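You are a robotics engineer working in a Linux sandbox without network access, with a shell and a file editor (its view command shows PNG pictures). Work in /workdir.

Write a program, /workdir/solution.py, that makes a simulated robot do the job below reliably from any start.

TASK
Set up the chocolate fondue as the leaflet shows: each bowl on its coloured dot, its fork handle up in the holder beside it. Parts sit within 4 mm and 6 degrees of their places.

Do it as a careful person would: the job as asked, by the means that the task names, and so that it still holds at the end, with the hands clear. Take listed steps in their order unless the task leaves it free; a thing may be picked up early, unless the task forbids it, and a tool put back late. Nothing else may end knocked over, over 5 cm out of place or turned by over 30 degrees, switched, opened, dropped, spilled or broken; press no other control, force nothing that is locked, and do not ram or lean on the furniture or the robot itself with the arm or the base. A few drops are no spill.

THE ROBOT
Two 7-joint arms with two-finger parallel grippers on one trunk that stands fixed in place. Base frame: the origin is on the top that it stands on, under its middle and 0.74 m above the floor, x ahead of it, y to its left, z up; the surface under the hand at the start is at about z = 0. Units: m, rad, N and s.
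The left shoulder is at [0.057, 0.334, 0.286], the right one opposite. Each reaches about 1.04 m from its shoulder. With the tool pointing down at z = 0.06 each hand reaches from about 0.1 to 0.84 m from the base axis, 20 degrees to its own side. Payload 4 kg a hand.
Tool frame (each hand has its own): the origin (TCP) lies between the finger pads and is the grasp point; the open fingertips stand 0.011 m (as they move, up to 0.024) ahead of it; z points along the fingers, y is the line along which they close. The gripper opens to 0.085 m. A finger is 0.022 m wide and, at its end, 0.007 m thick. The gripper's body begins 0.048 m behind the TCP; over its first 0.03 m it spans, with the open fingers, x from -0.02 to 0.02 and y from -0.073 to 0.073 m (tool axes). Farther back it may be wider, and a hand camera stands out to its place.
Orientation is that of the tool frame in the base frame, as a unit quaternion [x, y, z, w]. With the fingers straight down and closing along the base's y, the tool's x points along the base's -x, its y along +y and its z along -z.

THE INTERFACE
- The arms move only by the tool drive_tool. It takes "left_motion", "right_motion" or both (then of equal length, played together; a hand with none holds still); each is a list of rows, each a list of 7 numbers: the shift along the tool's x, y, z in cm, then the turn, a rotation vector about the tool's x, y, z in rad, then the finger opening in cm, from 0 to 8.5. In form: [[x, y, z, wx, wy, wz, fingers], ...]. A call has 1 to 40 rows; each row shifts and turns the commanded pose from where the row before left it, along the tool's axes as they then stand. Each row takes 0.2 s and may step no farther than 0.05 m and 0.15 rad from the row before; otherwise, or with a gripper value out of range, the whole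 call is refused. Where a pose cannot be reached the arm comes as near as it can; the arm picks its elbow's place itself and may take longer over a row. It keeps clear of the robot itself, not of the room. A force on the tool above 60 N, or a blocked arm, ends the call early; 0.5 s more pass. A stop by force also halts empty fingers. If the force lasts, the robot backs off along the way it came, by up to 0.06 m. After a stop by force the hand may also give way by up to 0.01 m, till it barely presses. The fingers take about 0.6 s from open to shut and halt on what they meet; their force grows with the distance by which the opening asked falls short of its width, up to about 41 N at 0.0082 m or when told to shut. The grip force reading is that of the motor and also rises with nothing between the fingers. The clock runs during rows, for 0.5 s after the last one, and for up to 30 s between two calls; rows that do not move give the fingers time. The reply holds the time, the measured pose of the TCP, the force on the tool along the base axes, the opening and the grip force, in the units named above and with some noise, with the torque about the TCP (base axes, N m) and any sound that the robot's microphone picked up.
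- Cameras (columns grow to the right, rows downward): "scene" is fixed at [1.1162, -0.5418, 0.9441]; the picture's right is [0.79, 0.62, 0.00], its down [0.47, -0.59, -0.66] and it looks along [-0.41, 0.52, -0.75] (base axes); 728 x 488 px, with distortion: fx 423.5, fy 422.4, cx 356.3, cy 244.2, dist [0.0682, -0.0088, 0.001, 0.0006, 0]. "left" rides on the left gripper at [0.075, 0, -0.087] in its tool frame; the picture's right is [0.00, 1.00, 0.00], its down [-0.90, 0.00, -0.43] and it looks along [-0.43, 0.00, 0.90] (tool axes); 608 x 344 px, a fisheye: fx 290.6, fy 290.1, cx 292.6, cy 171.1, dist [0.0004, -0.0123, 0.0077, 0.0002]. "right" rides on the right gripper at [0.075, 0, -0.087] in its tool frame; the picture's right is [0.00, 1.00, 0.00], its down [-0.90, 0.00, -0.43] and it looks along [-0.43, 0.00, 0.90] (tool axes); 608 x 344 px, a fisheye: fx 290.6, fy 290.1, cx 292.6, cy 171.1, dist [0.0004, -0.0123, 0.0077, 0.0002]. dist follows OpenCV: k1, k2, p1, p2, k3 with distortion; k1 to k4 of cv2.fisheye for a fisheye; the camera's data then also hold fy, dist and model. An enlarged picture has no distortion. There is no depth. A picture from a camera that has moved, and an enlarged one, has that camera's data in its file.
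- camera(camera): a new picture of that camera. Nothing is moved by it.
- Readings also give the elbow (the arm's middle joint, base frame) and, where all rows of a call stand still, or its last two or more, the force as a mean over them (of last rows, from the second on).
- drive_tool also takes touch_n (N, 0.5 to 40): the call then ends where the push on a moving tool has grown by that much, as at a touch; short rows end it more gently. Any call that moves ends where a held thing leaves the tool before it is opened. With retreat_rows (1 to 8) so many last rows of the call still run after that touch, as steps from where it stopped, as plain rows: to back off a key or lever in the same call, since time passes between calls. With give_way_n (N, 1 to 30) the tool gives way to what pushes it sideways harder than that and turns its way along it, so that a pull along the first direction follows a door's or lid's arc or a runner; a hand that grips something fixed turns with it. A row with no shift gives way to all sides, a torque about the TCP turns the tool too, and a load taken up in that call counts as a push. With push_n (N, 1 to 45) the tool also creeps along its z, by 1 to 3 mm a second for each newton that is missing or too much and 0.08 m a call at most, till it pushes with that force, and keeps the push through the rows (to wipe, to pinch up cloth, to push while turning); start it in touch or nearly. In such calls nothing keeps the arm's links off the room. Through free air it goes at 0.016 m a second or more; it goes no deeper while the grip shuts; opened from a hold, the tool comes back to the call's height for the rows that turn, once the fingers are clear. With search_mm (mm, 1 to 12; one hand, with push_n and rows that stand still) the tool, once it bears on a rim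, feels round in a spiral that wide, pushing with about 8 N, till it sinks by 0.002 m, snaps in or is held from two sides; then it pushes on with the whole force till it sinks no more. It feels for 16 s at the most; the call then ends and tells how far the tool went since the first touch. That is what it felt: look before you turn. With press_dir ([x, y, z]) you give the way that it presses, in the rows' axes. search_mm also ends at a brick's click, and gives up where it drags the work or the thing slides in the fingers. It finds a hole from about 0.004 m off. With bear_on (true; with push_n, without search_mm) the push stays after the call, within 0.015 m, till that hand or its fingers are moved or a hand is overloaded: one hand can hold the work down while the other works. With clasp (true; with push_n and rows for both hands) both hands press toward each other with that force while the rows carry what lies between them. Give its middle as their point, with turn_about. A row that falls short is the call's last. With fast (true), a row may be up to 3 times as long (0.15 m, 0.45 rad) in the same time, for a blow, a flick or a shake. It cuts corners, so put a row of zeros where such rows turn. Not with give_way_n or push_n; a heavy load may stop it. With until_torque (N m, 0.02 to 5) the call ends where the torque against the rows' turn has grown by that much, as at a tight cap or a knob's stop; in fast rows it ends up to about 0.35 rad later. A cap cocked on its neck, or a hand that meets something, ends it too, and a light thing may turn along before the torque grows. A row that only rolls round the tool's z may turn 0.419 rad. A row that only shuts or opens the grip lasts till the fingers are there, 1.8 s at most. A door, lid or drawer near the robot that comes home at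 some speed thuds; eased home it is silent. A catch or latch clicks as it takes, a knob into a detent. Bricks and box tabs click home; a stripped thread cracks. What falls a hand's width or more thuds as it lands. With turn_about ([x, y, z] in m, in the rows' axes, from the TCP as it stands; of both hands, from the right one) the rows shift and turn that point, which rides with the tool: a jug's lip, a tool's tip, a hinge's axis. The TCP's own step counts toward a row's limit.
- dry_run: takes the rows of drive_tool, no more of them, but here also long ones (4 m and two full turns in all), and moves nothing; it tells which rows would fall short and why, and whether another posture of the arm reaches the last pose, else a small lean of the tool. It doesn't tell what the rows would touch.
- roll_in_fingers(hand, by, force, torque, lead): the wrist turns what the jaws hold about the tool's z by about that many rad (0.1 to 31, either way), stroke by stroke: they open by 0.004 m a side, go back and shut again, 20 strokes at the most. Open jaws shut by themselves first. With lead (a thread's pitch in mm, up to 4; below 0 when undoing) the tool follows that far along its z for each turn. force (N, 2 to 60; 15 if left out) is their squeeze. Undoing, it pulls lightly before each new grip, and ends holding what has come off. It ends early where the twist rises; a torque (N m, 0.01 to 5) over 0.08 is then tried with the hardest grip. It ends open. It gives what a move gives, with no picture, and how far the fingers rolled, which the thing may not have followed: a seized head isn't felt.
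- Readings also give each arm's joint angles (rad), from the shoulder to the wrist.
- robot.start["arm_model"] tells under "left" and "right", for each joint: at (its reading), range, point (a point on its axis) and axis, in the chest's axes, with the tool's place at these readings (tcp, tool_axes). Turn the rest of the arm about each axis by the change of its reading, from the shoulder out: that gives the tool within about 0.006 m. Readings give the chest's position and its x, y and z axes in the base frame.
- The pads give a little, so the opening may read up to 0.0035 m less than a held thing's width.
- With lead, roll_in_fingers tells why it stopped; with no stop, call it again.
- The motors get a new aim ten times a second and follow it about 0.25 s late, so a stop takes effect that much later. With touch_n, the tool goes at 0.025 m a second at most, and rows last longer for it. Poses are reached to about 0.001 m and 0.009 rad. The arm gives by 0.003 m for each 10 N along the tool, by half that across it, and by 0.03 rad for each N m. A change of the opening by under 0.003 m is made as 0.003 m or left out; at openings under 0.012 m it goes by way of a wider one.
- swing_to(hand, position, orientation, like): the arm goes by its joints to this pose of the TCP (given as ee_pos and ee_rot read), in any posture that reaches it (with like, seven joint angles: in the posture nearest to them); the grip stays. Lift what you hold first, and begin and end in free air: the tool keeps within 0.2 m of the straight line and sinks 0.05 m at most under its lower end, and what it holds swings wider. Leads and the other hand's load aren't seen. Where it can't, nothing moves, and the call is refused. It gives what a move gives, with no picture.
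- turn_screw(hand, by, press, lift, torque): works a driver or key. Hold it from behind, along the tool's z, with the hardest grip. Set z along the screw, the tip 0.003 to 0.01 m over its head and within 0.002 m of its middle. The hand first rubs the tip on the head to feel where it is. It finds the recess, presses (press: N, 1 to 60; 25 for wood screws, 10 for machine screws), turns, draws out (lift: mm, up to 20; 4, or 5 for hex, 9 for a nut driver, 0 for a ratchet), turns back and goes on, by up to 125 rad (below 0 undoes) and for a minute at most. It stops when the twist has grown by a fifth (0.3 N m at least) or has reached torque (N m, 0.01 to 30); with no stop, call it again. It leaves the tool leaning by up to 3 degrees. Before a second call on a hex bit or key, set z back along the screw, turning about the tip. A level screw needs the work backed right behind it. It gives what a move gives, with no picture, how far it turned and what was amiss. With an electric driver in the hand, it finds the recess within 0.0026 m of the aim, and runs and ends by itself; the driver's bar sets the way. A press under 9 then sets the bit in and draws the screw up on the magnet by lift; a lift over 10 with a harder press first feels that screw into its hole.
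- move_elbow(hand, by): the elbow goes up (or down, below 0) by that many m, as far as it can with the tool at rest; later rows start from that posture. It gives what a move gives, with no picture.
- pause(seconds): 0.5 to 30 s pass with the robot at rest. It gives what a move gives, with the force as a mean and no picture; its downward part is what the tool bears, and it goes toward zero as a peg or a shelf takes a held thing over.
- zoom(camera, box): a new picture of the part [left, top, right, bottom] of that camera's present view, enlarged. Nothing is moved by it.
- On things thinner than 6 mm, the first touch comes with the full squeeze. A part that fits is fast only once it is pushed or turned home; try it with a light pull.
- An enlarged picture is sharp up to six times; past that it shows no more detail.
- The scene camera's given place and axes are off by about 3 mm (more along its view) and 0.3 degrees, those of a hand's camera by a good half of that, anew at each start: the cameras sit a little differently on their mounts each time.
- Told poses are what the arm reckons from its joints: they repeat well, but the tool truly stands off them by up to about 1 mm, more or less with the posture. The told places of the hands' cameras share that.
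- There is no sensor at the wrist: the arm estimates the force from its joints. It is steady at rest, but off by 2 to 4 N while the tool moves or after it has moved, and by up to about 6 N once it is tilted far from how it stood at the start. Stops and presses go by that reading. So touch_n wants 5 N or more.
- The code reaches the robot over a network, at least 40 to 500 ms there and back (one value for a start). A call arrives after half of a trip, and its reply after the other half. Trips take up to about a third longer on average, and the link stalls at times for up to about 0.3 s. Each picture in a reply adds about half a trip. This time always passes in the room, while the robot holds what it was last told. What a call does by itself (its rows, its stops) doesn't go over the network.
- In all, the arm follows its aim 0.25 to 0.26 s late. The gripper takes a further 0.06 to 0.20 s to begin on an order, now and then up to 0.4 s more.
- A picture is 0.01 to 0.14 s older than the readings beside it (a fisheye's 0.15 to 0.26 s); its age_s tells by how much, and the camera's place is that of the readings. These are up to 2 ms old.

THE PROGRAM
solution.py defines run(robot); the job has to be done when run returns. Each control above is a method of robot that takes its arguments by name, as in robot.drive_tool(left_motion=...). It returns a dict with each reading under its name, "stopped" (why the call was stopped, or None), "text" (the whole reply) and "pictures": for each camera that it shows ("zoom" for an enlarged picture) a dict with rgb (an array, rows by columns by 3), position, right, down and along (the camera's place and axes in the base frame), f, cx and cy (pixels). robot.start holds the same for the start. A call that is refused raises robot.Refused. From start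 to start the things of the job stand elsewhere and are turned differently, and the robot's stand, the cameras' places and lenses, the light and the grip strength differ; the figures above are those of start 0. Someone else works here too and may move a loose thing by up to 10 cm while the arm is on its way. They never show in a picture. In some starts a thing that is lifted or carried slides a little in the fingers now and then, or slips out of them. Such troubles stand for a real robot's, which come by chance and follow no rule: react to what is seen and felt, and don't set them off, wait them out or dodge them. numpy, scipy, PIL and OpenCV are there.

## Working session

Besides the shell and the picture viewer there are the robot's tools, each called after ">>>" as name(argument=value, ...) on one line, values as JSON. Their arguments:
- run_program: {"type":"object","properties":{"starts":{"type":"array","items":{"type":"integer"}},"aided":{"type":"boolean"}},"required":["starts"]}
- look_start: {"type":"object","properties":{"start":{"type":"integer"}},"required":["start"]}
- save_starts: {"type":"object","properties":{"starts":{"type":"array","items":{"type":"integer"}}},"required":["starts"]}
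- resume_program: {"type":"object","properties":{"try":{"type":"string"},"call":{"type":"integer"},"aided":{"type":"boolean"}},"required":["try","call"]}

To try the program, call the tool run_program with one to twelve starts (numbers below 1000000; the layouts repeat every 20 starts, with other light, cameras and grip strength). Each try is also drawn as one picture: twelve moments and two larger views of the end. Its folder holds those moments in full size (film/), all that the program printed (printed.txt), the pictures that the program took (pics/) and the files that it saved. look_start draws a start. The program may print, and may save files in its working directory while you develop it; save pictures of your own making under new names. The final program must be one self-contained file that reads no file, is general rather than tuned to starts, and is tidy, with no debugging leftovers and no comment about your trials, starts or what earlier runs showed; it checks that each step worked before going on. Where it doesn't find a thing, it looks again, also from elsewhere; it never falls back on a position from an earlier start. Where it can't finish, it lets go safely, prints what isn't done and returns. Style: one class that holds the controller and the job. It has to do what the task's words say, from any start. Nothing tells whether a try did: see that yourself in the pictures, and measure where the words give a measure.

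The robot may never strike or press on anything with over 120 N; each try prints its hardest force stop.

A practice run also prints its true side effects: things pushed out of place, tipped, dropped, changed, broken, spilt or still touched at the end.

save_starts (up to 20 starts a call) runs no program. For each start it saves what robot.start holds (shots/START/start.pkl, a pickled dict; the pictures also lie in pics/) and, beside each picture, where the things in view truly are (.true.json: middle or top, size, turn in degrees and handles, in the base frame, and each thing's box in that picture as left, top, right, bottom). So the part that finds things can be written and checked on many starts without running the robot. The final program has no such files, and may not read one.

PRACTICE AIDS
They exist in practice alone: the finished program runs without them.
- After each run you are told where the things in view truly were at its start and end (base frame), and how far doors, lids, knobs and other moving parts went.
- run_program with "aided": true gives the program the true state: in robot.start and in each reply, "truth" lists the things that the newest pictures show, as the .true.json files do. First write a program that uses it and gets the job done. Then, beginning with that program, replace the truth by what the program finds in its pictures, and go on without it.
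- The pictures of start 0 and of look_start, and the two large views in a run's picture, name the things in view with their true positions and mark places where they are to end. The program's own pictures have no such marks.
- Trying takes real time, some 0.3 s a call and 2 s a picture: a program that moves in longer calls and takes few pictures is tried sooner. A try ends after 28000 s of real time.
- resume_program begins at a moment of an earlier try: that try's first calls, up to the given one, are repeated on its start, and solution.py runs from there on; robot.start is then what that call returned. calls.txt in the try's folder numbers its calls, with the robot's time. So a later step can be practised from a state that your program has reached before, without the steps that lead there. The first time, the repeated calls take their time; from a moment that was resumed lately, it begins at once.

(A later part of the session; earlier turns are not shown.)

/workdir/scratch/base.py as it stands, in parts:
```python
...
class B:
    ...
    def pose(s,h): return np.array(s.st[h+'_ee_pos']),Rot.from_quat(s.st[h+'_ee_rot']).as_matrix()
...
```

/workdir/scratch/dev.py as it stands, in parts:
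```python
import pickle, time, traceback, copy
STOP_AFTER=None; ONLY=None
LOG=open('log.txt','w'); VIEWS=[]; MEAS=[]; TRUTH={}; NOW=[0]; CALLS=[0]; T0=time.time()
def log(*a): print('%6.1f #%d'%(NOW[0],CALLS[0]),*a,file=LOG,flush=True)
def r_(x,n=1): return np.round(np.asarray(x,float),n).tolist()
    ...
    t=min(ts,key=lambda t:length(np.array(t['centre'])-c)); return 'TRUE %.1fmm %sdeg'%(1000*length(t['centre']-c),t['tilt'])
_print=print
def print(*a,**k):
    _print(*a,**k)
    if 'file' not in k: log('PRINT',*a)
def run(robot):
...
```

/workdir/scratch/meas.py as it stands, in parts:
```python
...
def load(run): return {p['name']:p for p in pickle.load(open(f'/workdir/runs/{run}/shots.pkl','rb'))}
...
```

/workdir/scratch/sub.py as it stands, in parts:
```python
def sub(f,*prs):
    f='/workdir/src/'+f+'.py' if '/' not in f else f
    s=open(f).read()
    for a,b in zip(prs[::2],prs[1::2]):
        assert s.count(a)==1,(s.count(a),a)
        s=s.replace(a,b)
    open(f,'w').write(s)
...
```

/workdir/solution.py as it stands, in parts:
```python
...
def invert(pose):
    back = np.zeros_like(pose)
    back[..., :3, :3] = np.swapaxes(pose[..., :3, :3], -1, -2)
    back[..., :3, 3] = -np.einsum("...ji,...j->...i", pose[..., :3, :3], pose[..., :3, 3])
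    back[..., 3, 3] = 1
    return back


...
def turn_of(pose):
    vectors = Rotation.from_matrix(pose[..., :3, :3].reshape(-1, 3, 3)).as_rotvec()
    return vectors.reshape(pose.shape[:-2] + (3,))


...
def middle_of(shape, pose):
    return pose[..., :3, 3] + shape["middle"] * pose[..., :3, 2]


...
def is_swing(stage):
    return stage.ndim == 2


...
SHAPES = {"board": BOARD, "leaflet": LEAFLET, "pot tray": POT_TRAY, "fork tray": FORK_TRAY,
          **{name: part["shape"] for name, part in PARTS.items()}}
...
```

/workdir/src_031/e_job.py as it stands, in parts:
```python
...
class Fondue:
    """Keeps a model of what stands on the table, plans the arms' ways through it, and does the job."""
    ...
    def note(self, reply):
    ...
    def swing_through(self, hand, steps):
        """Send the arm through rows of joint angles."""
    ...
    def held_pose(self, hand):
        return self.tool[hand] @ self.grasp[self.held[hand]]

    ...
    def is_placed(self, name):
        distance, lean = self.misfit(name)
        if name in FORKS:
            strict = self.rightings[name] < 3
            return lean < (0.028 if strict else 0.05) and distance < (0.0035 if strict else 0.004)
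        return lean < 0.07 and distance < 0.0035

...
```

```bash
cd /workdir && python3 -c "
import json;T=json.load(open('shots/0/pics/000_scene.true.json'));print(T.keys());print([t for t in T['things'] if 'red fondue' in t['name'] or 'board' in t['name']])"; cat scratch/fk.py; grep -n "def fork_shape" -A16 src/a_shapes.py; grep -n "HOLDERS" src/a_shapes.py; for r in runs/031*; do echo $r $(grep "placed .* fork True" $r/log.txt | awk '{print $4,$7,$8}' | uniq | tr '\n' '|'); done
```

```text
dict_keys(['time_s', 'things'])
[{'name': 'fondue board', 'centre': [0.55, -0.007, 0.032], 'size': [0.3, 0.19, 0.063], 'yaw': 94.0, 'tilt': 0, 'foot_top_z': [0.0, 0.063], 'box': [251, 213, 369, 312]}, {'name': 'red fondue fork', 'centre': [0.65, 0.285, 0.023], 'size': [0.012, 0.012, 0.171], 'yaw': 82.0, 'tilt': 90, 'foot_top_z': [0.015, 0.03], 'box': [379, 199, 422, 229]}]
import sys,re; sys.path.insert(0,'/workdir/scratch')
from vt import *
rows=[]
for d in sys.argv[1:]:
    try: D=pickle.load(open(d+'/dev.pkl','rb'))
    except Exception: continue
    L=open(d+'/log.txt').read().split('\n'); mode=None
    for i,l in enumerate(L):
        if 'STAND_FORK' in l or 'RIGHT_FORK' in l: mode=l.split()[2][0]; dr=[]; res=None
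        m=re.search(r'drive \w \d+ (\{.*\})? ?(\[[^]]*\])',l)
        if m and mode in ('S','R'): dr.append(eval(m[2]))
        if 'CHECK' in l and mode in ('S','R'):
            dr=np.array(dr); w=heading(dr[-2]-dr[-3] if mode=='S' else dr[-3]-dr[-4]); mode+='c'
        m=re.search(r' m(\d+) (\w+ fork) (\[.*?\])',l)
        if m and mode in ('Sc','Rc'):
            M=D['meas'][int(m[1])]
            if M['spread'][0]<.003: res=M
        if mode in ('Sc','Rc') and ('INSTALL' in l or 'REVIEW' in l or 'real' in l) and res:
            P=res['result']['pose']; pl=res['pose']['board']@PARTS[res['name']]['place']; B=np.array([w,np.cross([0,0,1],w)])
            o=lambda h: B@(P[:3,3]+h*P[:3,2]-pl[:3,3]-h*pl[:3,2])*1000
            rows.append((mode[0],d.split('start')[1],res['name'].split()[0],o(0),o(.031),o(.0855),o(.155),res['result']['edge'])); mode=None
for r in sorted(rows,key=lambda r:(r[0],r[6][0])): print('%s %s %-6s'%r[:3],'foot %5.1f %5.1f | head %5.1f %5.1f | mid %5.1f %5.1f | handle %5.1f %5.1f'%tuple(np.r_[r[3:7]]),'e%.2f'%r[7])
247:def fork_shape(colour):
248-    return make_shape(
249-        edges=[rim(4, 97.6, 20, face=-1), rim(4.4, 170.4, 20)],
250-        walls=[wall(6, 104, 166, 16), wall(1.7, 33, 93, 18)],
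251-        spots=[(colour, rod(100, 167, 8), 1), (colour, np.vstack([rod(84, 90, 2), rod(178, 184, 2)]), -0.5),
252-               (colour, np.vstack([circle(15, z, 4) for z in (115, 150)]), -0.4)],
253-        tubes=[(0, 0, 0, 6, 96, 171), (0, 0, 0, 1.8, 30, 96), (0, 0, 0, 3.7, 0, 31)], middle=130, round_=True)
176:HOLDERS = {colour: (76 * np.sign(x), 70 * np.sign(y)) for colour, (x, y) in DOTS.items()}
184:    + [rim(r, z, 14, *at, wall=0) for at in HOLDERS.values() for r, z in ((8, 63), (4.9, 61.4))],
185:    walls=[wall(7.9, 28, 56, 4, *at) for at in HOLDERS.values()],
188:    + [(*at, 6.4, 9.5, 0, 34) for at in SOCKETS] + [(*at, 5, 8, 0, 63) for at in HOLDERS.values()],
runs/031_start23 red 2.8mm 0.6deg|green 1.9mm 0.3deg|blue 3.1mm 1.2deg|yellow 3.5mm 1.5deg|
runs/031_start28 red 3.1mm 1.1deg|green 3.0mm 0.6deg|blue 2.6mm 1.1deg|yellow 3.1mm 0.8deg|
runs/031_start300 red 2.5mm 1.0deg|green 2.4mm 0.9deg|blue 2.8mm 0.9deg|yellow 2.8mm 0.9deg|
runs/031_start302 red 3.1mm 1.0deg|green 3.4mm 1.0deg|blue 2.9mm 1.2deg|yellow 2.6mm 0.8deg|
runs/031_start307 red 2.4mm 0.7deg|green 1.2mm 0.2deg|blue 3.1mm 0.5deg|yellow 2.9mm 0.9deg|
runs/031_start311 red 2.3mm 0.6deg|green 2.3mm 0.8deg|blue 2.4mm 1.0deg|yellow 3.5mm 1.4deg|
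runs/031_start318 red 2.9mm 0.8deg|green 2.4mm 0.8deg|blue 2.8mm 0.9deg|yellow 3.4mm 1.3deg|
runs/031_start319 yellow 2.0mm 0.8deg|blue 3.1mm 1.1deg|green 2.3mm 0.9deg|red 2.4mm 1.3deg|
runs/031_start43 red 3.4mm 1.6deg|green 3.1mm 1.4deg|blue 2.0mm 0.7deg|yellow 2.7mm 1.0deg|
runs/031_start48 red 3.1mm 1.0deg|green 3.2mm 0.9deg|blue 1.9mm 1.3deg|yellow 2.9mm 0.8deg|red 3.1mm 1.0deg|red 3.5mm 0.9deg|
```

View /workdir/runs/031_start307/film.png

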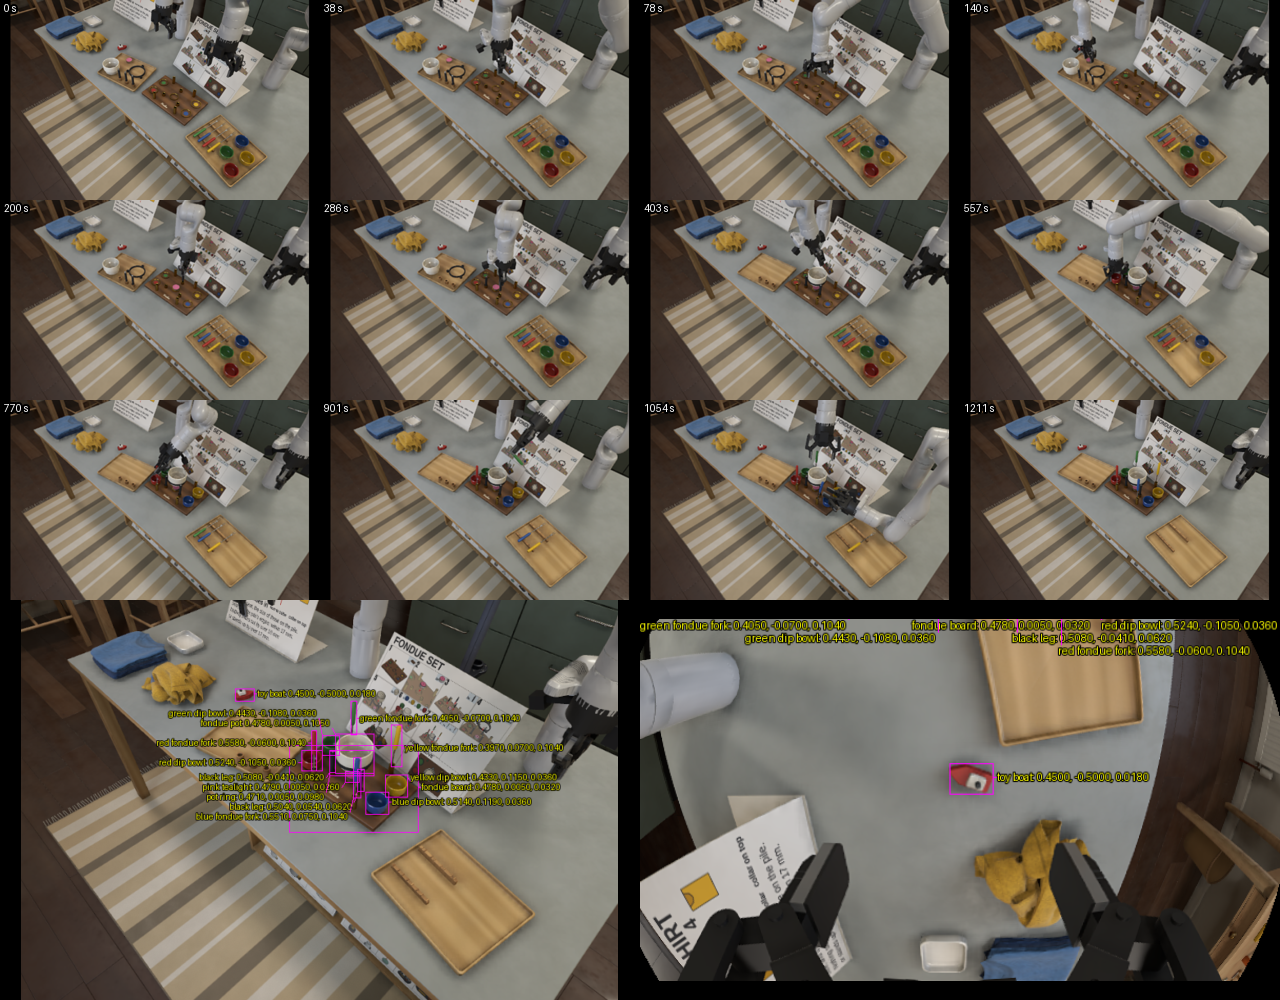

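```bash
cd /workdir && grep -v "elbow" runs/031_start307/log.txt | head -42 | cut -c1-170; for s in 319 302; do echo == $s; grep -n -B7 -A14 "slipped" runs/031_start$s/log.txt | grep -v elbow | cut -c1-190; done
```

```text
   2.0 #1    drive r 6  [437.0, -142.0, 321.0] err [-0.1, -0.1, -0.3] 0.000 w85.2 F [-0.6, 0.0, -0.8] 
   2.0 #1 FIND board
   6.0 #2    drive l 16  [420.0, 420.0, 321.0] err [0.1, -0.2, 0.6] 0.003 w85.2 F [-1.5, -0.6, -0.9] [-0.6, 0.2, -0.5, 1.6, 0.1, 1.3, 1.7]
   8.8 #3    drive r 9  [382.0, 44.0, 304.0] err [-0.2, 0.1, 0.1] 0.002 w85.2 F [0.8, 0.5, 0.5] 
  12.8 #5    drive r 13  [514.0, -23.0, 329.0] err [0.2, -0.8, 0.2] 0.003 w85.2 F [0.2, 0.9, -1.2] 
  12.8 #6   m0 board [0, 1] e0.85 p0.99 s1.00 d [0.4, 0.2, -0.4] [-0.1, 0.2, 0.0] 
  12.8 #6  spot board True 1.5s [527.8, 38.5, -0.5]
  18.3 #7    drive r 13  [420.0, -420.0, 321.0] err [-0.4, 0.5, 0.9] 0.006 w85.2 F [1.4, 1.2, 0.3] 
  21.5 #8    drive l 11  [406.0, 115.0, 259.0] err [-0.3, -0.0, -0.3] 0.002 w85.2 F [-0.5, -0.6, -1.8] 
  25.0 #10    drive l 10  [380.0, -31.0, 266.0] err [-0.5, 0.1, -0.1] 0.007 w85.2 F [0.5, 1.8, 0.1] 
  25.0 #11   m1 leaflet [2, 3] e0.90 p0.76 s0.60 d [-14.1, 31.0, -0.9] [0.0, 0.0, -9.1] 
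  32.3 #12    drive l 27  [528.0, 38.0, 130.0] err [0.4, -0.4, 0.1] 0.006 w85.2 F [-1.3, -1.1, -0.2] [0.7, 0.7, 0.2, 1.4, -0.2, 1.1, -1.6]
  32.3 #13   m2 board [4] e0.10 p0.00 s0.89 d [-3.1, -8.6, 1.8] [0.0, 0.0, 0.9] 
  37.6 #14    drive l 16  [528.0, 39.0, 240.0] err [0.4, 0.7, 0.3] 0.003 w85.2 F [-1.3, 0.6, -1.3] [0.4, 0.6, -0.2, 1.2, 0.1, 1.3, -0.1]
  37.6 #15   m3 board [5] e0.12 p0.00 s0.99 d [-7.7, -1.1, 0.2] [-0.0, -0.0, -0.2] 
  42.9 #16    drive l 16  [527.0, 38.0, 131.0] err [-0.5, 0.0, 0.9] 0.006 w85.2 F [1.1, 0.8, 0.6] [0.3, 0.8, -0.6, 1.4, 0.5, 1.1, 1.4]
  42.9 #17   m4 board [6] e0.07 p0.07 s0.90 d [-1.5, -4.6, -2.1] [-0.0, -0.0, 0.2] 
  42.9 #17 PRINT getting ready: the board is not where it was
  42.9 #17 FIND board
  47.1 #18    drive l 9  [509.0, 8.0, 328.0] err [-0.8, 1.1, -0.5] 0.003 w85.2 F [-0.5, 0.3, -1.3] 
  53.0 #20    drive l 22  [561.0, 51.0, 328.0] err [-0.8, -0.2, 0.3] 0.006 w85.2 F [-0.9, 0.5, -1.1] [0.5, 0.7, -0.1, 0.8, 0.0, 1.6, -0.9]
  53.0 #21   m5 board [7, 8] e0.83 p0.95 s1.00 d [0.2, -0.1, -0.5] [-0.1, 0.1, -0.0] 
  53.0 #21  spot board True 1.6s [478.0, 4.8, -0.8]
  57.7 #22    drive l 8  [404.0, 22.0, 265.0] err [0.1, 0.5, 0.0] 0.010 w85.2 F [0.9, 0.8, -1.0] 
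  61.2 #24    drive l 10  [308.0, -1.0, 273.0] err [-0.3, -0.1, -0.2] 0.007 w85.2 F [-0.3, 0.2, -1.9] 
  61.2 #25   m6 leaflet [9, 10] e0.90 p0.85 s0.78 d [36.0, 63.8, 1.6] [0.0, -0.2, -9.5] 
  67.8 #26    drive l 23  [478.0, 5.0, 130.0] err [0.3, 0.6, -0.2] 0.008 w85.2 F [-0.5, 0.3, -0.5] [0.3, 0.8, -0.7, 1.4, 0.6, 1.1, 1.3]
  67.8 #27   m7 board [11] e0.92 p1.00 s0.94 d [0.2, 0.4, -0.2] [0.2, -0.1, 0.0] 
  73.0 #28    drive l 16  [477.0, 4.0, 241.0] err [-0.8, -0.4, 0.6] 0.007 w85.2 F [-1.0, 0.2, -1.6] [0.5, 0.6, -0.3, 1.3, 0.2, 1.3, -0.1]
  73.0 #29   m8 board [12] e0.91 p1.00 s0.99 d [-0.5, -0.5, -0.4] [-0.1, 0.0, 0.0] 
  78.3 #30    drive l 17  [478.0, 5.0, 131.0] err [0.0, 0.1, 0.8] 0.007 w85.2 F [0.0, 0.0, -0.7] [0.7, 0.7, 0.1, 1.5, -0.1, 1.0, -1.6]
  78.3 #31   m9 board [13] e0.92 p0.75 s0.88 d [0.2, 0.1, -0.0] [-0.2, -0.1, 0.0] 
  78.3 #31 calib left [0.92, 0.41, -0.75] [0.02, -0.27, -0.13] [478.2, 5.0, -0.1] [-0.05, -0.0, 2.44]
  82.5 #32    drive l 10  [492.0, 267.0, 204.0] err [-0.9, 0.3, 0.8] 0.004 w85.2 F [-1.3, 0.5, -0.6] 
  85.9 #34    drive l 10  [567.0, 395.0, 209.0] err [-0.4, 0.6, -0.0] 0.005 w85.2 F [-1.3, -1.4, -0.6] 
  85.9 #35   m10 fork tray [14, 15] e0.71 p0.79 s0.50 d [0.4, 0.8, 0.8] [-0.6, 0.3, -0.2] 
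  85.9 #35   m11 fork tray [14, 15] e0.76 p0.74 s0.79 d [-0.4, -3.4, 1.0] [-0.1, -0.9, 0.2] 
  85.9 #35   m12 fork tray [14, 15] e0.74 p0.64 s0.41 d [-4.1, -4.2, 0.8] [-0.5, 0.5, 0.0] 
  85.9 #35   m13 fork tray [14, 15] e0.45 p0.57 s0.88 d [-0.3, -1.9, 0.3] [0.3, 0.3, -0.0] 
  85.9 #35  spot fork tray True 1.6s [575.7, 385.0, 1.0]
  85.9 #35   m14 green bowl [14, 15] e0.81 p0.86 s0.99 d [0.4, -0.4, 0.2] [-0.0, -0.3, -0.0] 
  85.9 #35   m15 green bowl [14, 15] e0.40 p0.49 s0.99 d [4.9, 11.9, 0.1] [0.2, -0.0, 0.0] 
== 319
409- 465.9 #224   m132 blue bowl [50] e0.91 p1.00 s0.99 d [0.1, -0.1, 0.2] [-0.0, 0.0, 0.0] 
410- 467.6 #225    drive l 1  [537.0, 384.0, 108.0] err [0.2, -0.5, 0.0] 0.004 w68.1 F [0.4, -0.6, -0.6] 
411- 469.1 #226    drive l 4  [538.0, 384.0, 68.0] err [0.0, -0.1, 0.1] 0.005 w68.1 F [0.4, -0.5, -0.2] 
412- 471.2 #227    drive l 7 {'touch_n': 9} [538.0, 385.0, 50.0] err [0.5, 0.1, -0.4] 0.008 w68.1 F [0.3, 0.8, -0.7] 
413- 472.9 #228    drive l 5 {'touch_n': 9} [537.0, 385.0, 39.0] err [-0.2, 0.2, 1.0] 0.004 w68.1 F [1.5, -0.4, -0.3] 
414- 474.2 #229    drive l 1  [537.0, 385.0, 39.0] err [0.1, 0.1, 0.1] 0.000 w55.2 F [1.5, -0.5, -0.1] 
415- 475.8 #230    stopped: stopped in row 6 (left hand): the held thing left the tool; the commanded pose is now the measured one
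416: 475.8 #230 PRINT blue bowl: the blue bowl slipped out
417- 476.9 #231    drive l 1  [537.0, 384.0, 84.0] err [0.1, 0.0, -0.1] 0.000 w55.2 F [-0.2, 0.4, -1.3] 
418- 478.8 #232    drive l 6  [537.0, 385.0, 130.0] err [-0.2, 0.6, 0.8] 0.003 w55.2 F [1.2, 0.5, -0.4] 
419- 478.8 #232 INSTALL blue bowl
420- 478.8 #232 FIND blue bowl
421- 480.7 #233    drive l 6  [534.0, 379.0, 220.0] err [-0.1, -0.4, -0.4] 0.005 w55.2 F [0.4, -1.3, -1.3] 
422- 481.8 #234    drive l 1  [534.0, 378.0, 220.0] err [-0.1, -0.1, -0.1] 0.002 w85.2 F [0.4, -1.2, -1.3] 
423- 486.0 #236    drive l 16  [596.0, 360.0, 209.0] err [-0.6, -0.8, -0.9] 0.003 w85.2 F [2.0, -1.2, -1.8] [0.0, 0.8, 0.1, 0.9, 0.0, 1.7, 0.4]
424- 486.0 #237   m133 blue bowl [51, 52] e0.00 p0.00 s0.00 d [0.0, 0.0, 0.0] [0.0, 0.0, -0.0] 
425- 486.0 #237   m134 blue bowl [51, 52] e0.00 p0.00 s0.00 d [0.0, 0.0, 0.0] [0.0, 0.0, -0.0] 
426- 486.0 #237   m135 blue bowl [51, 52] e0.76 p1.00 s0.99 d [-0.1, 0.3, 0.3] [-0.5, 0.1, 0.0] 
427- 486.0 #237   m136 blue bowl [51, 52] e0.37 p0.39 s0.64 d [0.5, 1.9, -4.7] [-0.0, -0.2, 0.0] 
428- 486.0 #237   m137 blue bowl [51, 52] e0.33 p0.14 s0.54 d [3.9, -0.7, 3.7] [-0.2, -0.1, 0.0] 
429- 486.0 #237   m138 blue bowl [51, 52] e0.76 p1.00 s0.99 d [-0.7, 3.4, -14.2] [-0.4, 0.1, 0.0] 
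430- 486.0 #237   m139 blue bowl [51, 52] e0.24 p0.30 s0.81 d [-1.2, 1.4, 0.5] [0.2, -0.0, -0.0] 
== 302
110-  89.0 #35    drive r 4  [524.0, -345.0, 69.0] err [-0.4, -0.2, -0.4] 0.006 w51.9 F [-0.6, 0.0, -0.2] 
111-  91.1 #36    drive r 7 {'touch_n': 9} [524.0, -344.0, 52.0] err [0.4, 0.4, 0.7] 0.004 w51.9 F [-0.2, 0.9, 0.8] 
112-  92.8 #37    drive r 5 {'touch_n': 9} [524.0, -345.0, 38.0] err [-0.2, -0.2, -0.6] 0.004 w51.9 F [0.1, -0.5, 1.4] 
113-  94.0 #38    drive r 1  [524.0, -345.0, 39.0] err [0.2, 0.2, 0.4] 0.002 w37.5 F [0.1, -0.5, 1.5] 
114-  96.1 #39    drive r 7  [524.0, -344.0, 94.0] err [-0.3, 0.1, 0.1] 0.000 w37.5 F [0.2, -0.4, -0.3] 
115-  96.1 #39 PUT right tealight
116-  99.5 #40    stopped: stopped in row 14 (right hand): the held thing left the tool; the commanded pose is now the measured one
117:  99.5 #40 PRINT tealight: the tealight slipped out
118- 100.6 #41    drive r 1  [506.0, -3.0, 93.0] err [0.1, 0.2, -0.3] 0.002 w38.1 F [0.4, -0.3, -0.3] 
119- 102.5 #42    drive r 6  [506.0, -3.0, 138.0] err [-0.1, -0.3, 0.7] 0.003 w38.1 F [-0.2, -0.3, 0.2] 
120- 102.5 #42 INSTALL tealight
121- 102.5 #42 FIND tealight
122- 104.6 #43    drive r 7  [556.0, -45.0, 211.0] err [-0.1, -0.0, -0.7] 0.008 w38.1 F [-0.7, 0.9, 0.9] 
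123- 105.9 #44    drive r 1  [557.0, -45.0, 211.0] err [0.7, 0.0, 0.5] 0.007 w85.2 F [-1.5, 0.9, 0.8] 
124- 109.7 #46    drive r 14  [495.0, -68.0, 212.0] err [-0.2, 0.4, -0.1] 0.008 w85.2 F [-0.1, 1.2, -0.5] 
125- 109.7 #47   m63 tealight [15, 16] e0.79 p0.00 s0.91 d [1.2, -3.3, -4.9] [0.1, -0.1, 0.0] 
126- 109.7 #47   m64 tealight [15, 16] e0.46 p0.83 s0.91 d [2.7, -0.3, 3.6] [0.2, 0.1, -0.0] 
127- 109.7 #47   m65 tealight [15, 16] e0.82 p1.00 s0.98 d [1.5, -0.9, 2.7] [-0.1, -0.6, 0.0] 
128- 109.7 #47   m66 tealight [15, 16] e0.41 p0.64 s0.78 d [-1.8, 0.6, -2.8] [-0.1, -0.1, -0.4] 
129- 109.7 #47   m67 tealight [15, 16] e0.00 p0.09 s0.00 d [0.0, 0.0, 0.0] [0.0, -0.0, -0.0] 
130- 109.7 #47   m68 tealight [15, 16] e0.43 p0.00 s0.78 d [-4.2, -1.9, -5.2] [0.2, -0.1, -0.3] 
131- 109.7 #47   m69 tealight [15, 16] e0.27 p0.74 s0.99 d [2.0, -1.8, 2.9] [0.0, 0.2, -0.1] 
```

```bash
cd /workdir/scratch && cat sub.py && python3 - <<'E'
s=open('dev.py').read()
if 'DROPS' not in s:
    s=s.replace("STOP_AFTER=None; ONLY=None","STOP_AFTER=None; ONLY=None; DROPS=[]; RND=[None]")
    s=s.replace("_print=print\n",'''_go=Fondue.go
def _drop_go(self,hand,way):
    name=self.held[hand]
    if name not in DROPS: return _go(self,hand,way)
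    DROPS.remove(name)
    if RND[0] is None: RND[0]=np.random.default_rng(int(self.robot.start['pictures']['scene']['rgb'].sum()))
    rnd=RND[0]; w=np.array([len(s)*(4 if is_swing(s) else 1) for s in way],float); k=rnd.choice(len(way),p=w/w.sum()); st=way[k]; i=rnd.integers(len(st))+1
    _go(self,hand,way[:k]); wide=min(self.width[hand]+.012,.085)
    if is_swing(st): self.swing_through(hand,st[:i]); rows=[[0,0,0,0,0,0,100*wide]]
    else:
        path=st[:i]; steps=invert(np.concatenate([self.tool[hand][None],path[:-1]]))@path
        rows=np.c_[100*steps[:,:3,3],turn_of(steps),np.full(len(path),100*self.opening[hand])]; rows[-2:,6]=100*wide; rows=rows.tolist()
    self.note(self.robot.drive_tool(**{hand+'_motion':rows+[[0,0,0,0,0,0,100*wide]]*2})); self.opening[hand]=wide
    self.pose[name],self.held[hand]=self.held_pose(hand),None; self.missed.add(name)
    self.robot.pause(seconds=2); rep=self.robot.camera(camera='scene')
    key={'tealight':'tealight','ring':'pot ring','pot':'fondue pot'}.get(name) or ('black leg' if 'leg' in name else name.replace(' bowl',' dip bowl').replace(' fork',' fondue fork'))
    log('DROP',name,'from',r_(middle_of(SHAPES[name],self.pose[name])*1000,0),'to',[(r_(np.array(t['centre'])*1000,0),t['tilt']) for t in rep.get('truth',[]) if key in t['name']])
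    raise RuntimeError(f"the {name} was dropped")
Fondue.go=_drop_go
QUIET=False
_print=print
''').replace("    _print(*a,**k)\n","    if 'file' in k or not QUIET or str(a[0])[0] in 'NT': _print(*a,**k)\n")
    open('dev.py','w').write(s)
E
cat > ed.py <<'E'
from sub import *
sub('e_job','''            strict = self.rightings[name] < 3
            return lean < (0.028 if strict else 0.05) and distance < (0.0035 if strict else 0.004)
''','''            ease = np.clip((self.rightings[name] - 1) / 4, 0, 1)
            return lean < 0.025 + 0.025 * ease and distance < 0.0032 + 0.0008 * ease
''')
E
python3 ed.py; cd .. && python3 build.py dev "QUIET=True; DROPS[:]=['tealight','leg 1','leg 3','ring','pot','red bowl','blue bowl','red fork','yellow fork']" && python3 -c "import ast;ast.parse(open('solution.py').read())"; grep -n "ease" src/e_job.py | head
```

```text
def sub(f,*prs):
    f='/workdir/src/'+f+'.py' if '/' not in f else f
    s=open(f).read()
    for a,b in zip(prs[::2],prs[1::2]):
        assert s.count(a)==1,(s.count(a),a)
        s=s.replace(a,b)
    open(f,'w').write(s)
def between(f,a,b,new):
    f='/workdir/src/'+f+'.py'; s=open(f).read(); i=s.index(a); j=s.index(b,i+1) if b else len(s); open(f,'w').write(s[:i]+new+s[j:])
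574:        """Let a fork go so that it leans toward the hand, and ease it upright with the shut fingertips."""
637:            ease = np.clip((self.rightings[name] - 1) / 4, 0, 1)
638:            return lean < 0.025 + 0.025 * ease and distance < 0.0032 + 0.0008 * ease
```

>>> run_program(starts=[0,4,9,14,19,23], aided=true)

```text
start 0: the program ran to its end; ended at 1952 s after 809 calls; force stops 0; side effects: none; picture: runs/032_start0/film.png
truly, at the start (base frame, m): fondue board middle [0.55, -0.007, 0.032], turned 94.0 degrees; black leg middle [0.75, -0.308, 0.049], turned 92.0 degrees; black leg middle [0.749, -0.261, 0.049], turned 92.0 degrees; black leg middle [0.747, -0.214, 0.049], turned 92.0 degrees; pink tealight middle [0.614, -0.4, 0.013], turned 92.0 degrees; pot ring middle [0.635, -0.272, 0.01], turned 92.0 degrees; fondue pot middle [0.721, -0.397, 0.036], turned 92.0 degrees; red dip bowl middle [0.742, 0.414, 0.023], turned 81.0 degrees; red fondue fork middle [0.65, 0.285, 0.023], turned 82.0 degrees; green dip bowl middle [0.689, 0.358, 0.023], turned 81.0 degrees; green fondue fork middle [0.641, 0.225, 0.023], turned 82.0 degrees; yellow dip bowl middle [0.65, 0.429, 0.023], turned 81.0 degrees; yellow fondue fork middle [0.655, 0.314, 0.023], turned 82.0 degrees; blue dip bowl middle [0.597, 0.372, 0.023], turned 81.0 degrees; blue fondue fork middle [0.645, 0.255, 0.023], turned 82.0 degrees; fondue set leaflet middle [0.297, -0.069, 0.133], turned 93.0 degrees
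truly, at the end (base frame, m): fondue board middle [0.55, -0.007, 0.032], turned 94.0 degrees; black leg middle [0.495, -0.012, 0.062], turned 104.0 degrees; black leg middle [0.574, 0.043, 0.062], turned 106.0 degrees; black leg middle [0.582, -0.053, 0.062], turned 97.0 degrees; pink tealight middle [0.55, -0.008, 0.026], turned 90.0 degrees; pot ring middle [0.542, -0.008, 0.098], turned 94.0 degrees; fondue pot middle [0.551, -0.007, 0.105], turned 68.0 degrees; red dip bowl middle [0.599, -0.116, 0.036], turned 81.0 degrees; red fondue fork middle [0.631, -0.073, 0.104], turned -1.0 degrees; green dip bowl middle [0.519, -0.122, 0.036], turned -80.0 degrees; green fondue fork middle [0.483, -0.083, 0.104], turned 87.0 degrees; yellow dip bowl middle [0.502, 0.101, 0.036], turned 75.0 degrees; yellow fondue fork middle [0.47, 0.055, 0.104], turned -148.0 degrees; blue dip bowl middle [0.582, 0.108, 0.036], turned 142.0 degrees; blue fondue fork middle [0.621, 0.065, 0.104], turned 1.0 degrees; toy boat middle [0.5, -0.55, 0.018], turned 160.0 degrees
The fondue is set up.

start 4: the program ran to its end; ended at 2192 s after 754 calls; force stops 0; side effects: none; picture: runs/032_start4/film.png
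truly, at the start (base frame, m): fondue board middle [0.5, 0.045, 0.032], turned 85.0 degrees; black leg middle [0.692, -0.268, 0.049], turned 94.0 degrees; black leg middle [0.689, -0.221, 0.049], turned 94.0 degrees; black leg middle [0.686, -0.174, 0.049], turned 94.0 degrees; pink tealight middle [0.558, -0.364, 0.013], turned 94.0 degrees; pot ring middle [0.549, -0.222, 0.01], turned 27.0 degrees; fondue pot middle [0.664, -0.358, 0.036], turned 94.0 degrees; red dip bowl middle [0.672, 0.47, 0.023], turned 96.0 degrees; red fondue fork middle [0.616, 0.321, 0.023], turned 96.0 degrees; green dip bowl middle [0.636, 0.402, 0.023], turned 96.0 degrees; green fondue fork middle [0.622, 0.262, 0.023], turned 96.0 degrees; yellow dip bowl middle [0.579, 0.461, 0.023], turned 96.0 degrees; yellow fondue fork middle [0.613, 0.351, 0.023], turned 96.0 degrees; blue dip bowl middle [0.543, 0.393, 0.023], turned 96.0 degrees; blue fondue fork middle [0.619, 0.292, 0.023], turned 96.0 degrees; fondue set leaflet middle [0.254, -0.052, 0.133], turned 87.0 degrees
truly, at the end (base frame, m): fondue board middle [0.5, 0.045, 0.032], turned 85.0 degrees; black leg middle [0.532, 0.09, 0.062], turned 98.0 degrees; black leg middle [0.445, 0.049, 0.062], turned 102.0 degrees; pink tealight middle [0.5, 0.045, 0.026], turned 111.0 degrees; pot ring middle [0.505, 0.051, 0.098], turned -34.0 degrees; fondue pot middle [0.5, 0.045, 0.105], turned 103.0 degrees; red dip bowl middle [0.626, 0.161, 0.027], turned -145.0 degrees; red fondue fork middle [0.604, 0.018, 0.018], turned -23.0 degrees; green dip bowl middle [0.452, -0.064, 0.036], turned 92.0 degrees; green fondue fork middle [0.419, -0.016, 0.104], turned -10.0 degrees; yellow dip bowl middle [0.469, 0.159, 0.036],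 turned 109.0 degrees; yellow fondue fork middle [0.567, 0.266, 0.036], turned -34.0 degrees; blue dip bowl middle [0.549, 0.154, 0.036], turned 8.0 degrees; blue fondue fork middle [0.58, 0.106, 0.104], turned -24.0 degrees; toy boat middle [0.45, -0.5, 0.018], turned 160.0 degrees; fork tray middle [0.611, 0.372, 0.012], turned 95.0 degrees
Not done: red bowl, red fork, yellow fork

start 9: the program ran to its end; ended at 855 s after 390 calls; force stops 0; side effects: none; picture: runs/032_start9/film.png
truly, at the start (base frame, m): fondue board middle [0.578, -0.001, 0.032], turned 92.0 degrees; black leg middle [0.735, -0.302, 0.049], turned 95.0 degrees; black leg middle [0.731, -0.255, 0.049], turned 95.0 degrees; black leg middle [0.727, -0.208, 0.049], turned 95.0 degrees; pink tealight middle [0.621, -0.41, 0.013], turned -96.0 degrees; pot ring middle [0.618, -0.272, 0.01], turned 95.0 degrees; fondue pot middle [0.709, -0.393, 0.036], turned 95.0 degrees; red dip bowl middle [0.673, 0.423, 0.023], turned 87.0 degrees; red fondue fork middle [0.595, 0.285, 0.023], turned 87.0 degrees; green dip bowl middle [0.627, 0.362, 0.023], turned 87.0 degrees; green fondue fork middle [0.591, 0.225, 0.023], turned 87.0 degrees; yellow dip bowl middle [0.58, 0.428, 0.023], turned 87.0 degrees; yellow fondue fork middle [0.596, 0.315, 0.023], turned 87.0 degrees; blue dip bowl middle [0.534, 0.367, 0.023], turned 87.0 degrees; blue fondue fork middle [0.593, 0.255, 0.023], turned 87.0 degrees; fondue set leaflet middle [0.3, -0.098, 0.133], turned 88.0 degrees
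truly, at the end (base frame, m): fondue board middle [0.578, -0.001, 0.032], turned 92.0 degrees; black leg middle [0.523, -0.003, 0.062], turned 105.0 degrees; black leg middle [0.667, -0.102, 0.024], turned -139.0 degrees; black leg middle [0.608, -0.048, 0.062], turned 110.0 degrees; pink tealight middle [0.578, 0.0, 0.026], turned -89.0 degrees; pot ring middle [0.618, -0.272, 0.01], turned 95.0 degrees; fondue pot middle [0.709, -0.393, 0.036], turned 95.0 degrees; red dip bowl middle [0.623, -0.112, 0.036], turned -26.0 degrees; red fondue fork middle [0.592, 0.27, 0.023], turned -93.0 degrees; green dip bowl middle [0.543, -0.114, 0.036], turned 89.0 degrees; green fondue fork middle [0.505, -0.076, 0.104], turned -10.0 degrees; yellow dip bowl middle [0.534, 0.109, 0.036], turned 74.0 degrees; yellow fondue fork middle [0.529, 0.025, 0.024], turned 20.0 degrees; blue dip bowl middle [0.613, 0.112, 0.036], turned -35.0 degrees; blue fondue fork middle [0.599, 0.254, 0.023], turned -94.0 degrees; toy boat middle [0.5, -0.55, 0.018], turned 160.0 degrees
Not done: leg 3, ring, pot, red fork, yellow fork, blue fork

start 14: the program ran to its end; ended at 1824 s after 749 calls; force stops 0; side effects: none; picture: runs/032_start14/film.png
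truly, at the start (base frame, m): fondue board middle [0.4, 0.033, 0.032], turned 90.0 degrees; black leg middle [0.575, -0.27, 0.049], turned 87.0 degrees; black leg middle [0.578, -0.223, 0.049], turned 87.0 degrees; black leg middle [0.58, -0.176, 0.049], turned 87.0 degrees; pink tealight middle [0.418, -0.359, 0.013], turned 51.0 degrees; pot ring middle [0.464, -0.223, 0.01], turned 87.0 degrees; fondue pot middle [0.538, -0.356, 0.036], turned 87.0 degrees; red dip bowl middle [0.581, 0.454, 0.023], turned 83.0 degrees; red fondue fork middle [0.493, 0.322, 0.023], turned 83.0 degrees; green dip bowl middle [0.53, 0.396, 0.023], turned 83.0 degrees; green fondue fork middle [0.486, 0.262, 0.023], turned 83.0 degrees; yellow dip bowl middle [0.489, 0.466, 0.023], turned 83.0 degrees; yellow fondue fork middle [0.497, 0.352, 0.023], turned 83.0 degrees; blue dip bowl middle [0.438, 0.408, 0.023], turned 83.0 degrees; blue fondue fork middle [0.489, 0.292, 0.023], turned 83.0 degrees; pot tray middle [0.497, -0.277, 0.013], turned 87.0 degrees
truly, at the end (base frame, m): fondue board middle [0.4, 0.033, 0.032], turned 91.0 degrees; black leg middle [0.528, -0.193, 0.011], turned 28.0 degrees; black leg middle [0.428, 0.081, 0.062], turned 105.0 degrees; black leg middle [0.429, -0.015, 0.062], turned 87.0 degrees; pink tealight middle [0.401, 0.033, 0.026], turned 60.0 degrees; pot ring middle [0.464, -0.224, 0.01], turned 87.0 degrees; fondue pot middle [0.538, -0.356, 0.036], turned 87.0 degrees; red dip bowl middle [0.441, -0.078, 0.036], turned 0.0 degrees; red fondue fork middle [0.476, -0.034, 0.104], turned -159.0 degrees; green dip bowl middle [0.362, -0.079, 0.036], turned 71.0 degrees; green fondue fork middle [0.323, -0.04, 0.104], turned -42.0 degrees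; yellow dip bowl middle [0.359, 0.145, 0.036], turned 83.0 degrees; yellow fondue fork middle [0.48, 0.329, 0.021], turned -166.0 degrees; blue dip bowl middle [0.439, 0.145, 0.036], turned -44.0 degrees; blue fondue fork middle [0.478, 0.102, 0.104], turned 46.0 degrees; toy boat middle [0.35, -0.5, 0.018], turned 160.0 degrees
Not done: leg 1, ring, pot, yellow fork

start 19: the program ran to its end; ended at 2312 s after 1013 calls; force stops 0; side effects: none; picture: runs/032_start19/film.png
truly, at the start (base frame, m): fondue board middle [0.579, -0.009, 0.032], turned -98.0 degrees; black leg middle [0.717, -0.316, 0.049], turned 99.0 degrees; black leg middle [0.71, -0.27, 0.049], turned 99.0 degrees; black leg middle [0.702, -0.224, 0.049], turned 99.0 degrees; pink tealight middle [0.595, -0.394, 0.013], turned 140.0 degrees; pot ring middle [0.599, -0.295, 0.01], turned 99.0 degrees; fondue pot middle [0.699, -0.408, 0.036], turned 99.0 degrees; red dip bowl middle [0.683, 0.425, 0.023], turned 80.0 degrees; red fondue fork middle [0.59, 0.296, 0.023], turned 81.0 degrees; green dip bowl middle [0.63, 0.369, 0.023], turned 80.0 degrees; green fondue fork middle [0.58, 0.237, 0.023], turned 81.0 degrees; yellow dip bowl middle [0.591, 0.44, 0.023], turned 80.0 degrees; yellow fondue fork middle [0.595, 0.326, 0.023], turned 81.0 degrees; blue dip bowl middle [0.538, 0.385, 0.023], turned 80.0 degrees; blue fondue fork middle [0.585, 0.267, 0.023], turned 81.0 degrees; fondue set leaflet middle [0.341, -0.085, 0.133], turned 88.0 degrees
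truly, at the end (base frame, m): fondue board middle [0.576, -0.006, 0.032], turned -97.0 degrees; black leg middle [0.554, 0.045, 0.062], turned 124.0 degrees; black leg middle [0.408, 0.155, 0.006], turned -24.0 degrees; black leg middle [0.702, -0.224, 0.049], turned 97.0 degrees; pink tealight middle [0.58, -0.199, 0.017], turned -155.0 degrees; pot ring middle [0.599, -0.295, 0.01], turned 99.0 degrees; fondue pot middle [0.699, -0.408, 0.036], turned 99.0 degrees; red dip bowl middle [0.55, 0.109, 0.036], turned 141.0 degrees; red fondue fork middle [0.59, 0.297, 0.023], turned 81.0 degrees; green dip bowl middle [0.629, 0.101, 0.036], turned 72.0 degrees; green fondue fork middle [0.661, 0.052, 0.104], turned 33.0 degrees; yellow dip bowl middle [0.603, -0.122, 0.036], turned -61.0 degrees; yellow fondue fork middle [0.587, 0.315, 0.023], turned -102.0 degrees; blue dip bowl middle [0.523, -0.113, 0.036], turned 138.0 degrees; blue fondue fork middle [0.491, -0.069, 0.104], turned -19.0 degrees; toy boat middle [0.5, -0.55, 0.018], turned 160.0 degrees
Not done: tealight, leg 1, leg 3, ring, pot, red fork, yellow fork

start 23: the program ran to its end; ended at 611 s after 261 calls; force stops 0; side effects: none; picture: runs/032_start23/film.png
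truly, at the start (base frame, m): fondue board middle [0.403, 0.078, 0.032], turned 45.0 degrees; black leg middle [0.29, -0.219, 0.049], turned 46.0 degrees; black leg middle [0.322, -0.185, 0.049], turned 46.0 degrees; black leg middle [0.354, -0.15, 0.049], turned 46.0 degrees; pink tealight middle [0.138, -0.204, 0.013], turned 83.0 degrees; pot ring middle [0.235, -0.111, 0.01], turned 46.0 degrees; fondue pot middle [0.214, -0.283, 0.036], turned -152.0 degrees; red dip bowl middle [0.785, 0.275, 0.023], turned 38.0 degrees; red fondue fork middle [0.629, 0.242, 0.023], turned 39.0 degrees; green dip bowl middle [0.708, 0.269, 0.023], turned 38.0 degrees; green fondue fork middle [0.582, 0.205, 0.023], turned 39.0 degrees; yellow dip bowl middle [0.727, 0.348, 0.023], turned 38.0 degrees; yellow fondue fork middle [0.653, 0.261, 0.023], turned 39.0 degrees; blue dip bowl middle [0.65, 0.342, 0.023], turned 38.0 degrees; blue fondue fork middle [0.606, 0.224, 0.023], turned 39.0 degrees; pot tray middle [0.225, -0.174, 0.013], turned 47.0 degrees
truly, at the end (base frame, m): fondue board middle [0.403, 0.078, 0.032], turned 45.0 degrees; black leg middle [0.468, 0.023, 0.024], turned 150.0 degrees; black leg middle [0.364, 0.117, 0.062], turned 54.0 degrees; black leg middle [0.354, -0.15, 0.049], turned 46.0 degrees; pink tealight middle [0.403, 0.078, 0.026], turned 104.0 degrees; pot ring middle [0.235, -0.111, 0.01], turned 46.0 degrees; fondue pot middle [0.214, -0.283, 0.036], turned -152.0 degrees; red dip bowl middle [0.785, 0.275, 0.023], turned 38.0 degrees; red fondue fork middle [0.629, 0.242, 0.023], turned 39.0 degrees; green dip bowl middle [0.708, 0.269, 0.023], turned 38.0 degrees; green fondue fork middle [0.582, 0.205, 0.023], turned 39.0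 degrees; yellow dip bowl middle [0.727, 0.348, 0.023], turned 38.0 degrees; yellow fondue fork middle [0.653, 0.261, 0.023], turned 39.0 degrees; blue dip bowl middle [0.65, 0.342, 0.023], turned 38.0 degrees; blue fondue fork middle [0.606, 0.224, 0.023], turned 39.0 degrees; fondue set leaflet middle [0.219, 0.245, 0.133], turned 49.0 degrees
Not done: leg 2, leg 3, ring, pot, green bowl, red bowl, yellow bowl, blue bowl, green fork, red fork, yellow fork, blue fork
```

```bash
cd /workdir; for s in 0 4 9 14 19 23; do echo == $s; grep -E "DROP|PRINT" runs/032_start$s/log.txt | grep -v "was dropped" | grep -v "fork doesn't stand" | sed 's/PRINT //; s/\.0\([],]\)/\1/g' | awk '{k=$0; sub(/^ *[0-9.]+ #[0-9]+ /,"",k); if(k!=p){if(c>1)print "      x" c; print; c=1}else c++; p=k}' | cut -c1-170 | head -40; done
```

```text
== 0
 102.7 #42 DROP tealight from [555, -37, 68] to [([562, -74, 26], 0)]
 212.4 #101 DROP leg 1 from [729, -282, 109] to [([751, -308, 49], 0), ([749, -261, 49], 0), ([747, -214, 49], 0)]
 318.7 #159 DROP leg 3 from [704, -183, 142] to [([495, -12, 62], 0), ([714, -202, 49], 0), ([582, -53, 62], 0)]
 388.5 #196 DROP ring from [634, -242, 140] to [([639, -268, 10], 0)]
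 462.8 #233 DROP pot from [553, -13, 177] to [([552, -21, 127], 25)]
 905.8 #386 DROP red bowl from [742, 414, 186] to [([740, 414, 23], 0)]
1053.4 #444 DROP blue bowl from [597, 364, 88] to [([588, 371, 23], 0)]
1129.5 #482 DROP red fork from [637, 193, 289] to [([587, 274, 28], 87)]
1792.2 #745 DROP yellow fork from [661, 261, 99] to [([630, 308, 23], 90)]
1952.4 #809 The fondue is set up.
== 4
 102.1 #42 DROP tealight from [529, -159, 70] to [([535, -204, 18], 19)]
 242.9 #120 DROP leg 1 from [607, -131, 111] to [([692, -268, 49], 0), ([639, -166, 49], 0), ([686, -174, 49], 0)]
 355.9 #178 DROP leg 3 from [691, -269, 117] to [([692, -267, 49], 0), ([445, 49, 62], 0), ([524, -5, 62], 0)]
 429.3 #215 DROP ring from [527, -127, 140] to [([539, -165, 21], 0)]
 508.1 #252 DROP pot from [526, -14, 178] to [([522, -58, 54], 0)]
 641.0 #311 DROP red bowl from [590, 158, 187] to [([626, 161, 27], 62)]
 736.0 #342 red bowl: the red bowl doesn't stay where it was seen
 840.8 #367 red bowl: there is no room to grip the red bowl
      x3
 905.1 #399 DROP blue bowl from [545, 302, 85] to [([535, 318, 28], 17)]
1019.5 #455 blue bowl: the blue bowl doesn't go into its place
1182.5 #525 blue bowl: the right arm finds no free way
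      x3
1277.6 #528 red fork: the right arm finds no free way
      x8
1532.0 #536 green fork: the right arm finds no free way
      x2
1905.7 #677 DROP yellow fork from [625, 324, 253] to [([567, 266, 36], 108)]
1951.7 #683 yellow fork: there is no room to grip the yellow fork
      x7
1975.3 #688 red bowl: there is no room to grip the red bowl
      x5
2016.5 #704 DROP red fork from [596, 374, 66] to [([577, 338, 25], 100)]
2071.6 #725 red fork: the left arm finds no free way
      x2
2139.2 #749 red fork: there is no place to set down the red fork
      x5
2139.2 #749 yellow fork: there is no place to set down the red fork
      x8
2139.2 #749 putting down: there is no place to set down the red fork
2192.4 #754 Not done: red bowl, red fork, yellow fork
== 9
 107.0 #45 DROP tealight from [581, -32, 71] to [([585, -67, 26], 0)]
 174.2 #82 DROP leg 1 from [735, -302, 135] to [([734, -302, 49], 0), ([731, -255, 49], 0), ([727, -208, 49], 0)]
 260.1 #117 leg 2: the leg 2 slipped out
 334.8 #158 DROP leg 3 from [674, -117, 143] to [([523, -3, 62], 0), ([667, -102, 24], 90), ([608, -48, 62], 0)]
 348.5 #164 leg 3: there is no room to grip the leg 3
      x4
 411.4 #196 DROP red bowl from [651, 218, 188] to [([688, 252, 34], 24)]
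 601.6 #291 DROP blue bowl from [578, 228, 83] to [([578, 263, 42], 2)]
 672.4 #328 DROP red fork from [636, 283, 156] to [([592, 269, 23], 90)]
 687.7 #334 red fork: there is no room to grip the red fork
      x7
 769.3 #367 blue fork: there is no room to grip the blue fork
      x8
 803.3 #379 DROP yellow fork from [501, 69, 217] to [([529, 25, 24], 90)]
 823.8 #385 yellow fork: there is no room to grip the yellow fork
      x7
 855.4 #390 leg 3: there is no room to grip the leg 3
      x5
 855.4 #390 red fork: there is no room to grip the red fork
      x8
 855.4 #390 blue fork: there is no room to grip the blue fork
      x8
 855.4 #390 yellow fork: there is no room to grip the yellow fork
      x8
 855.4 #390 Not done: leg 3, ring, pot, red fork, yellow fork, blue fork
== 14
 119.5 #46 DROP tealight from [404, -59, 73] to [([407, -113, 26], 0)]
 190.0 #83 DROP leg 1 from [520, -198, 112] to [([528, -193, 11], 90), ([578, -223, 49], 0), ([580, -176, 49], 0)]
 206.6 #89 leg 1: there is no room to grip the leg 1
      x4
 291.3 #127 DROP leg 3 from [539, -146, 143] to [([528, -193, 11], 90), ([553, -171, 49], 0), ([428, -15, 62], 0)]
 369.6 #163 green bowl: the green bowl slipped out
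 455.4 #202 DROP red bowl from [443, -79, 78] to [([441, -78, 36], 0)]
 544.1 #245 DROP blue bowl from [438, 398, 88] to [([439, 408, 23], 0)]
 626.2 #282 DROP red fork from [512, 200, 230] to [([439, 210, 6], 90)]
1345.0 #570 DROP yellow fork from [490, 280, 108] to [([480, 329, 21], 97)]
1365.9 #578 yellow fork: there is no room to grip the yellow fork
      x7
1398.8 #584 leg 1: there is no room to grip the leg 1
      x5
1785.8 #728 yellow fork: there is no room to grip the yellow fork
      x8
1823.8 #749 Not done: leg 1, ring, pot, yellow fork
== 19
 107.0 #45 DROP tealight from [584, -129, 65] to [([580, -199, 17], 149)]
 200.9 #91 tealight: the tealight is nowhere to be seen
      x4
 529.7 #245 DROP leg 1 from [635, -18, 136] to [([717, -316, 49], 0), ([582, 7, 30], 90), ([703, -221, 49], 5)]
 699.0 #333 leg 1: the leg 1 doesn't go into its place
      x2
 975.1 #446 leg 1: there is no room to grip the leg 1
      x2
1042.3 #479 leg 3: there is no room to grip the leg 3
      x5
1104.5 #512 DROP red bowl from [660, 372, 86] to [([673, 407, 23], 0)]
1133.0 #525 red bowl: the red bowl slipped out
1198.8 #561 yellow bowl: the fingers didn't close on the yellow bowl
1370.8 #606 DROP blue bowl from [526, -52, 187] to [([523, -19, 36], 0)]
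1446.2 #645 DROP yellow fork from [638, 320, 156] to [([587, 315, 23], 90)]
1461.0 #651 yellow fork: there is no room to grip the yellow fork
      x7
1735.0 #777 red fork: there is no room to grip the red fork
      x8
1857.8 #827 tealight: the tealight is nowhere to be seen
      x5
2312.1 #1013 leg 1: there is no room to grip the leg 1
      x5
2312.1 #1013 leg 3: there is no room to grip the leg 3
      x5
2312.1 #1013 yellow fork: there is no room to grip the yellow fork
      x8
2312.1 #1013 red fork: there is no room to grip the red fork
      x8
2312.1 #1013 Not done: tealight, leg 1, leg 3, ring, pot, red fork, yellow fork
== 23
 132.0 #53 DROP tealight from [200, -138, 72] to [([168, -172, 13], 0)]
 283.8 #126 tealight: the tealight doesn't go into its place
 322.9 #141 tealight: the tealight slipped out
 413.1 #185 DROP leg 1 from [343, -32, 111] to [([290, -219, 49], 0), ([343, -32, 62], 0), ([354, -150, 49], 0)]
 493.3 #223 leg 2: the leg 2 slipped out
 560.3 #255 leg 2: the left arm finds no free way
 560.3 #255 leg 2: there is no place to set down the leg 2
      x3
 560.3 #255 leg 3: there is no place to set down the leg 2
      x5
 560.3 #255 green bowl: there is no place to set down the leg 2
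      x5
 560.3 #255 red bowl: there is no place to set down the leg 2
      x5
 560.3 #255 yellow bowl: there is no place to set down the leg 2
      x5
 560.3 #255 blue bowl: there is no place to set down the leg 2
      x5
 560.3 #255 red fork: there is no place to set down the leg 2
      x8
 560.3 #255 green fork: there is no place to set down the leg 2
      x8
 560.3 #255 blue fork: there is no place to set down the leg 2
      x8
 560.3 #255 yellow fork: there is no place to set down the leg 2
      x8
 560.3 #255 looking it over: there is no place to set down the leg 2
      x2
 560.3 #255 leg 2: there is no place to set down the leg 2
      x5
 560.3 #255 leg 3: there is no place to set down the leg 2
      x5
 560.3 #255 green bowl: there is no place to set down the leg 2
      x5
 560.3 #255 red bowl: there is no place to set down the leg 2
      x5
 560.3 #255 yellow bowl: there is no place to set down the leg 2
      x5
 560.3 #255 blue bowl: there is no place to set down the leg 2
      x5
```

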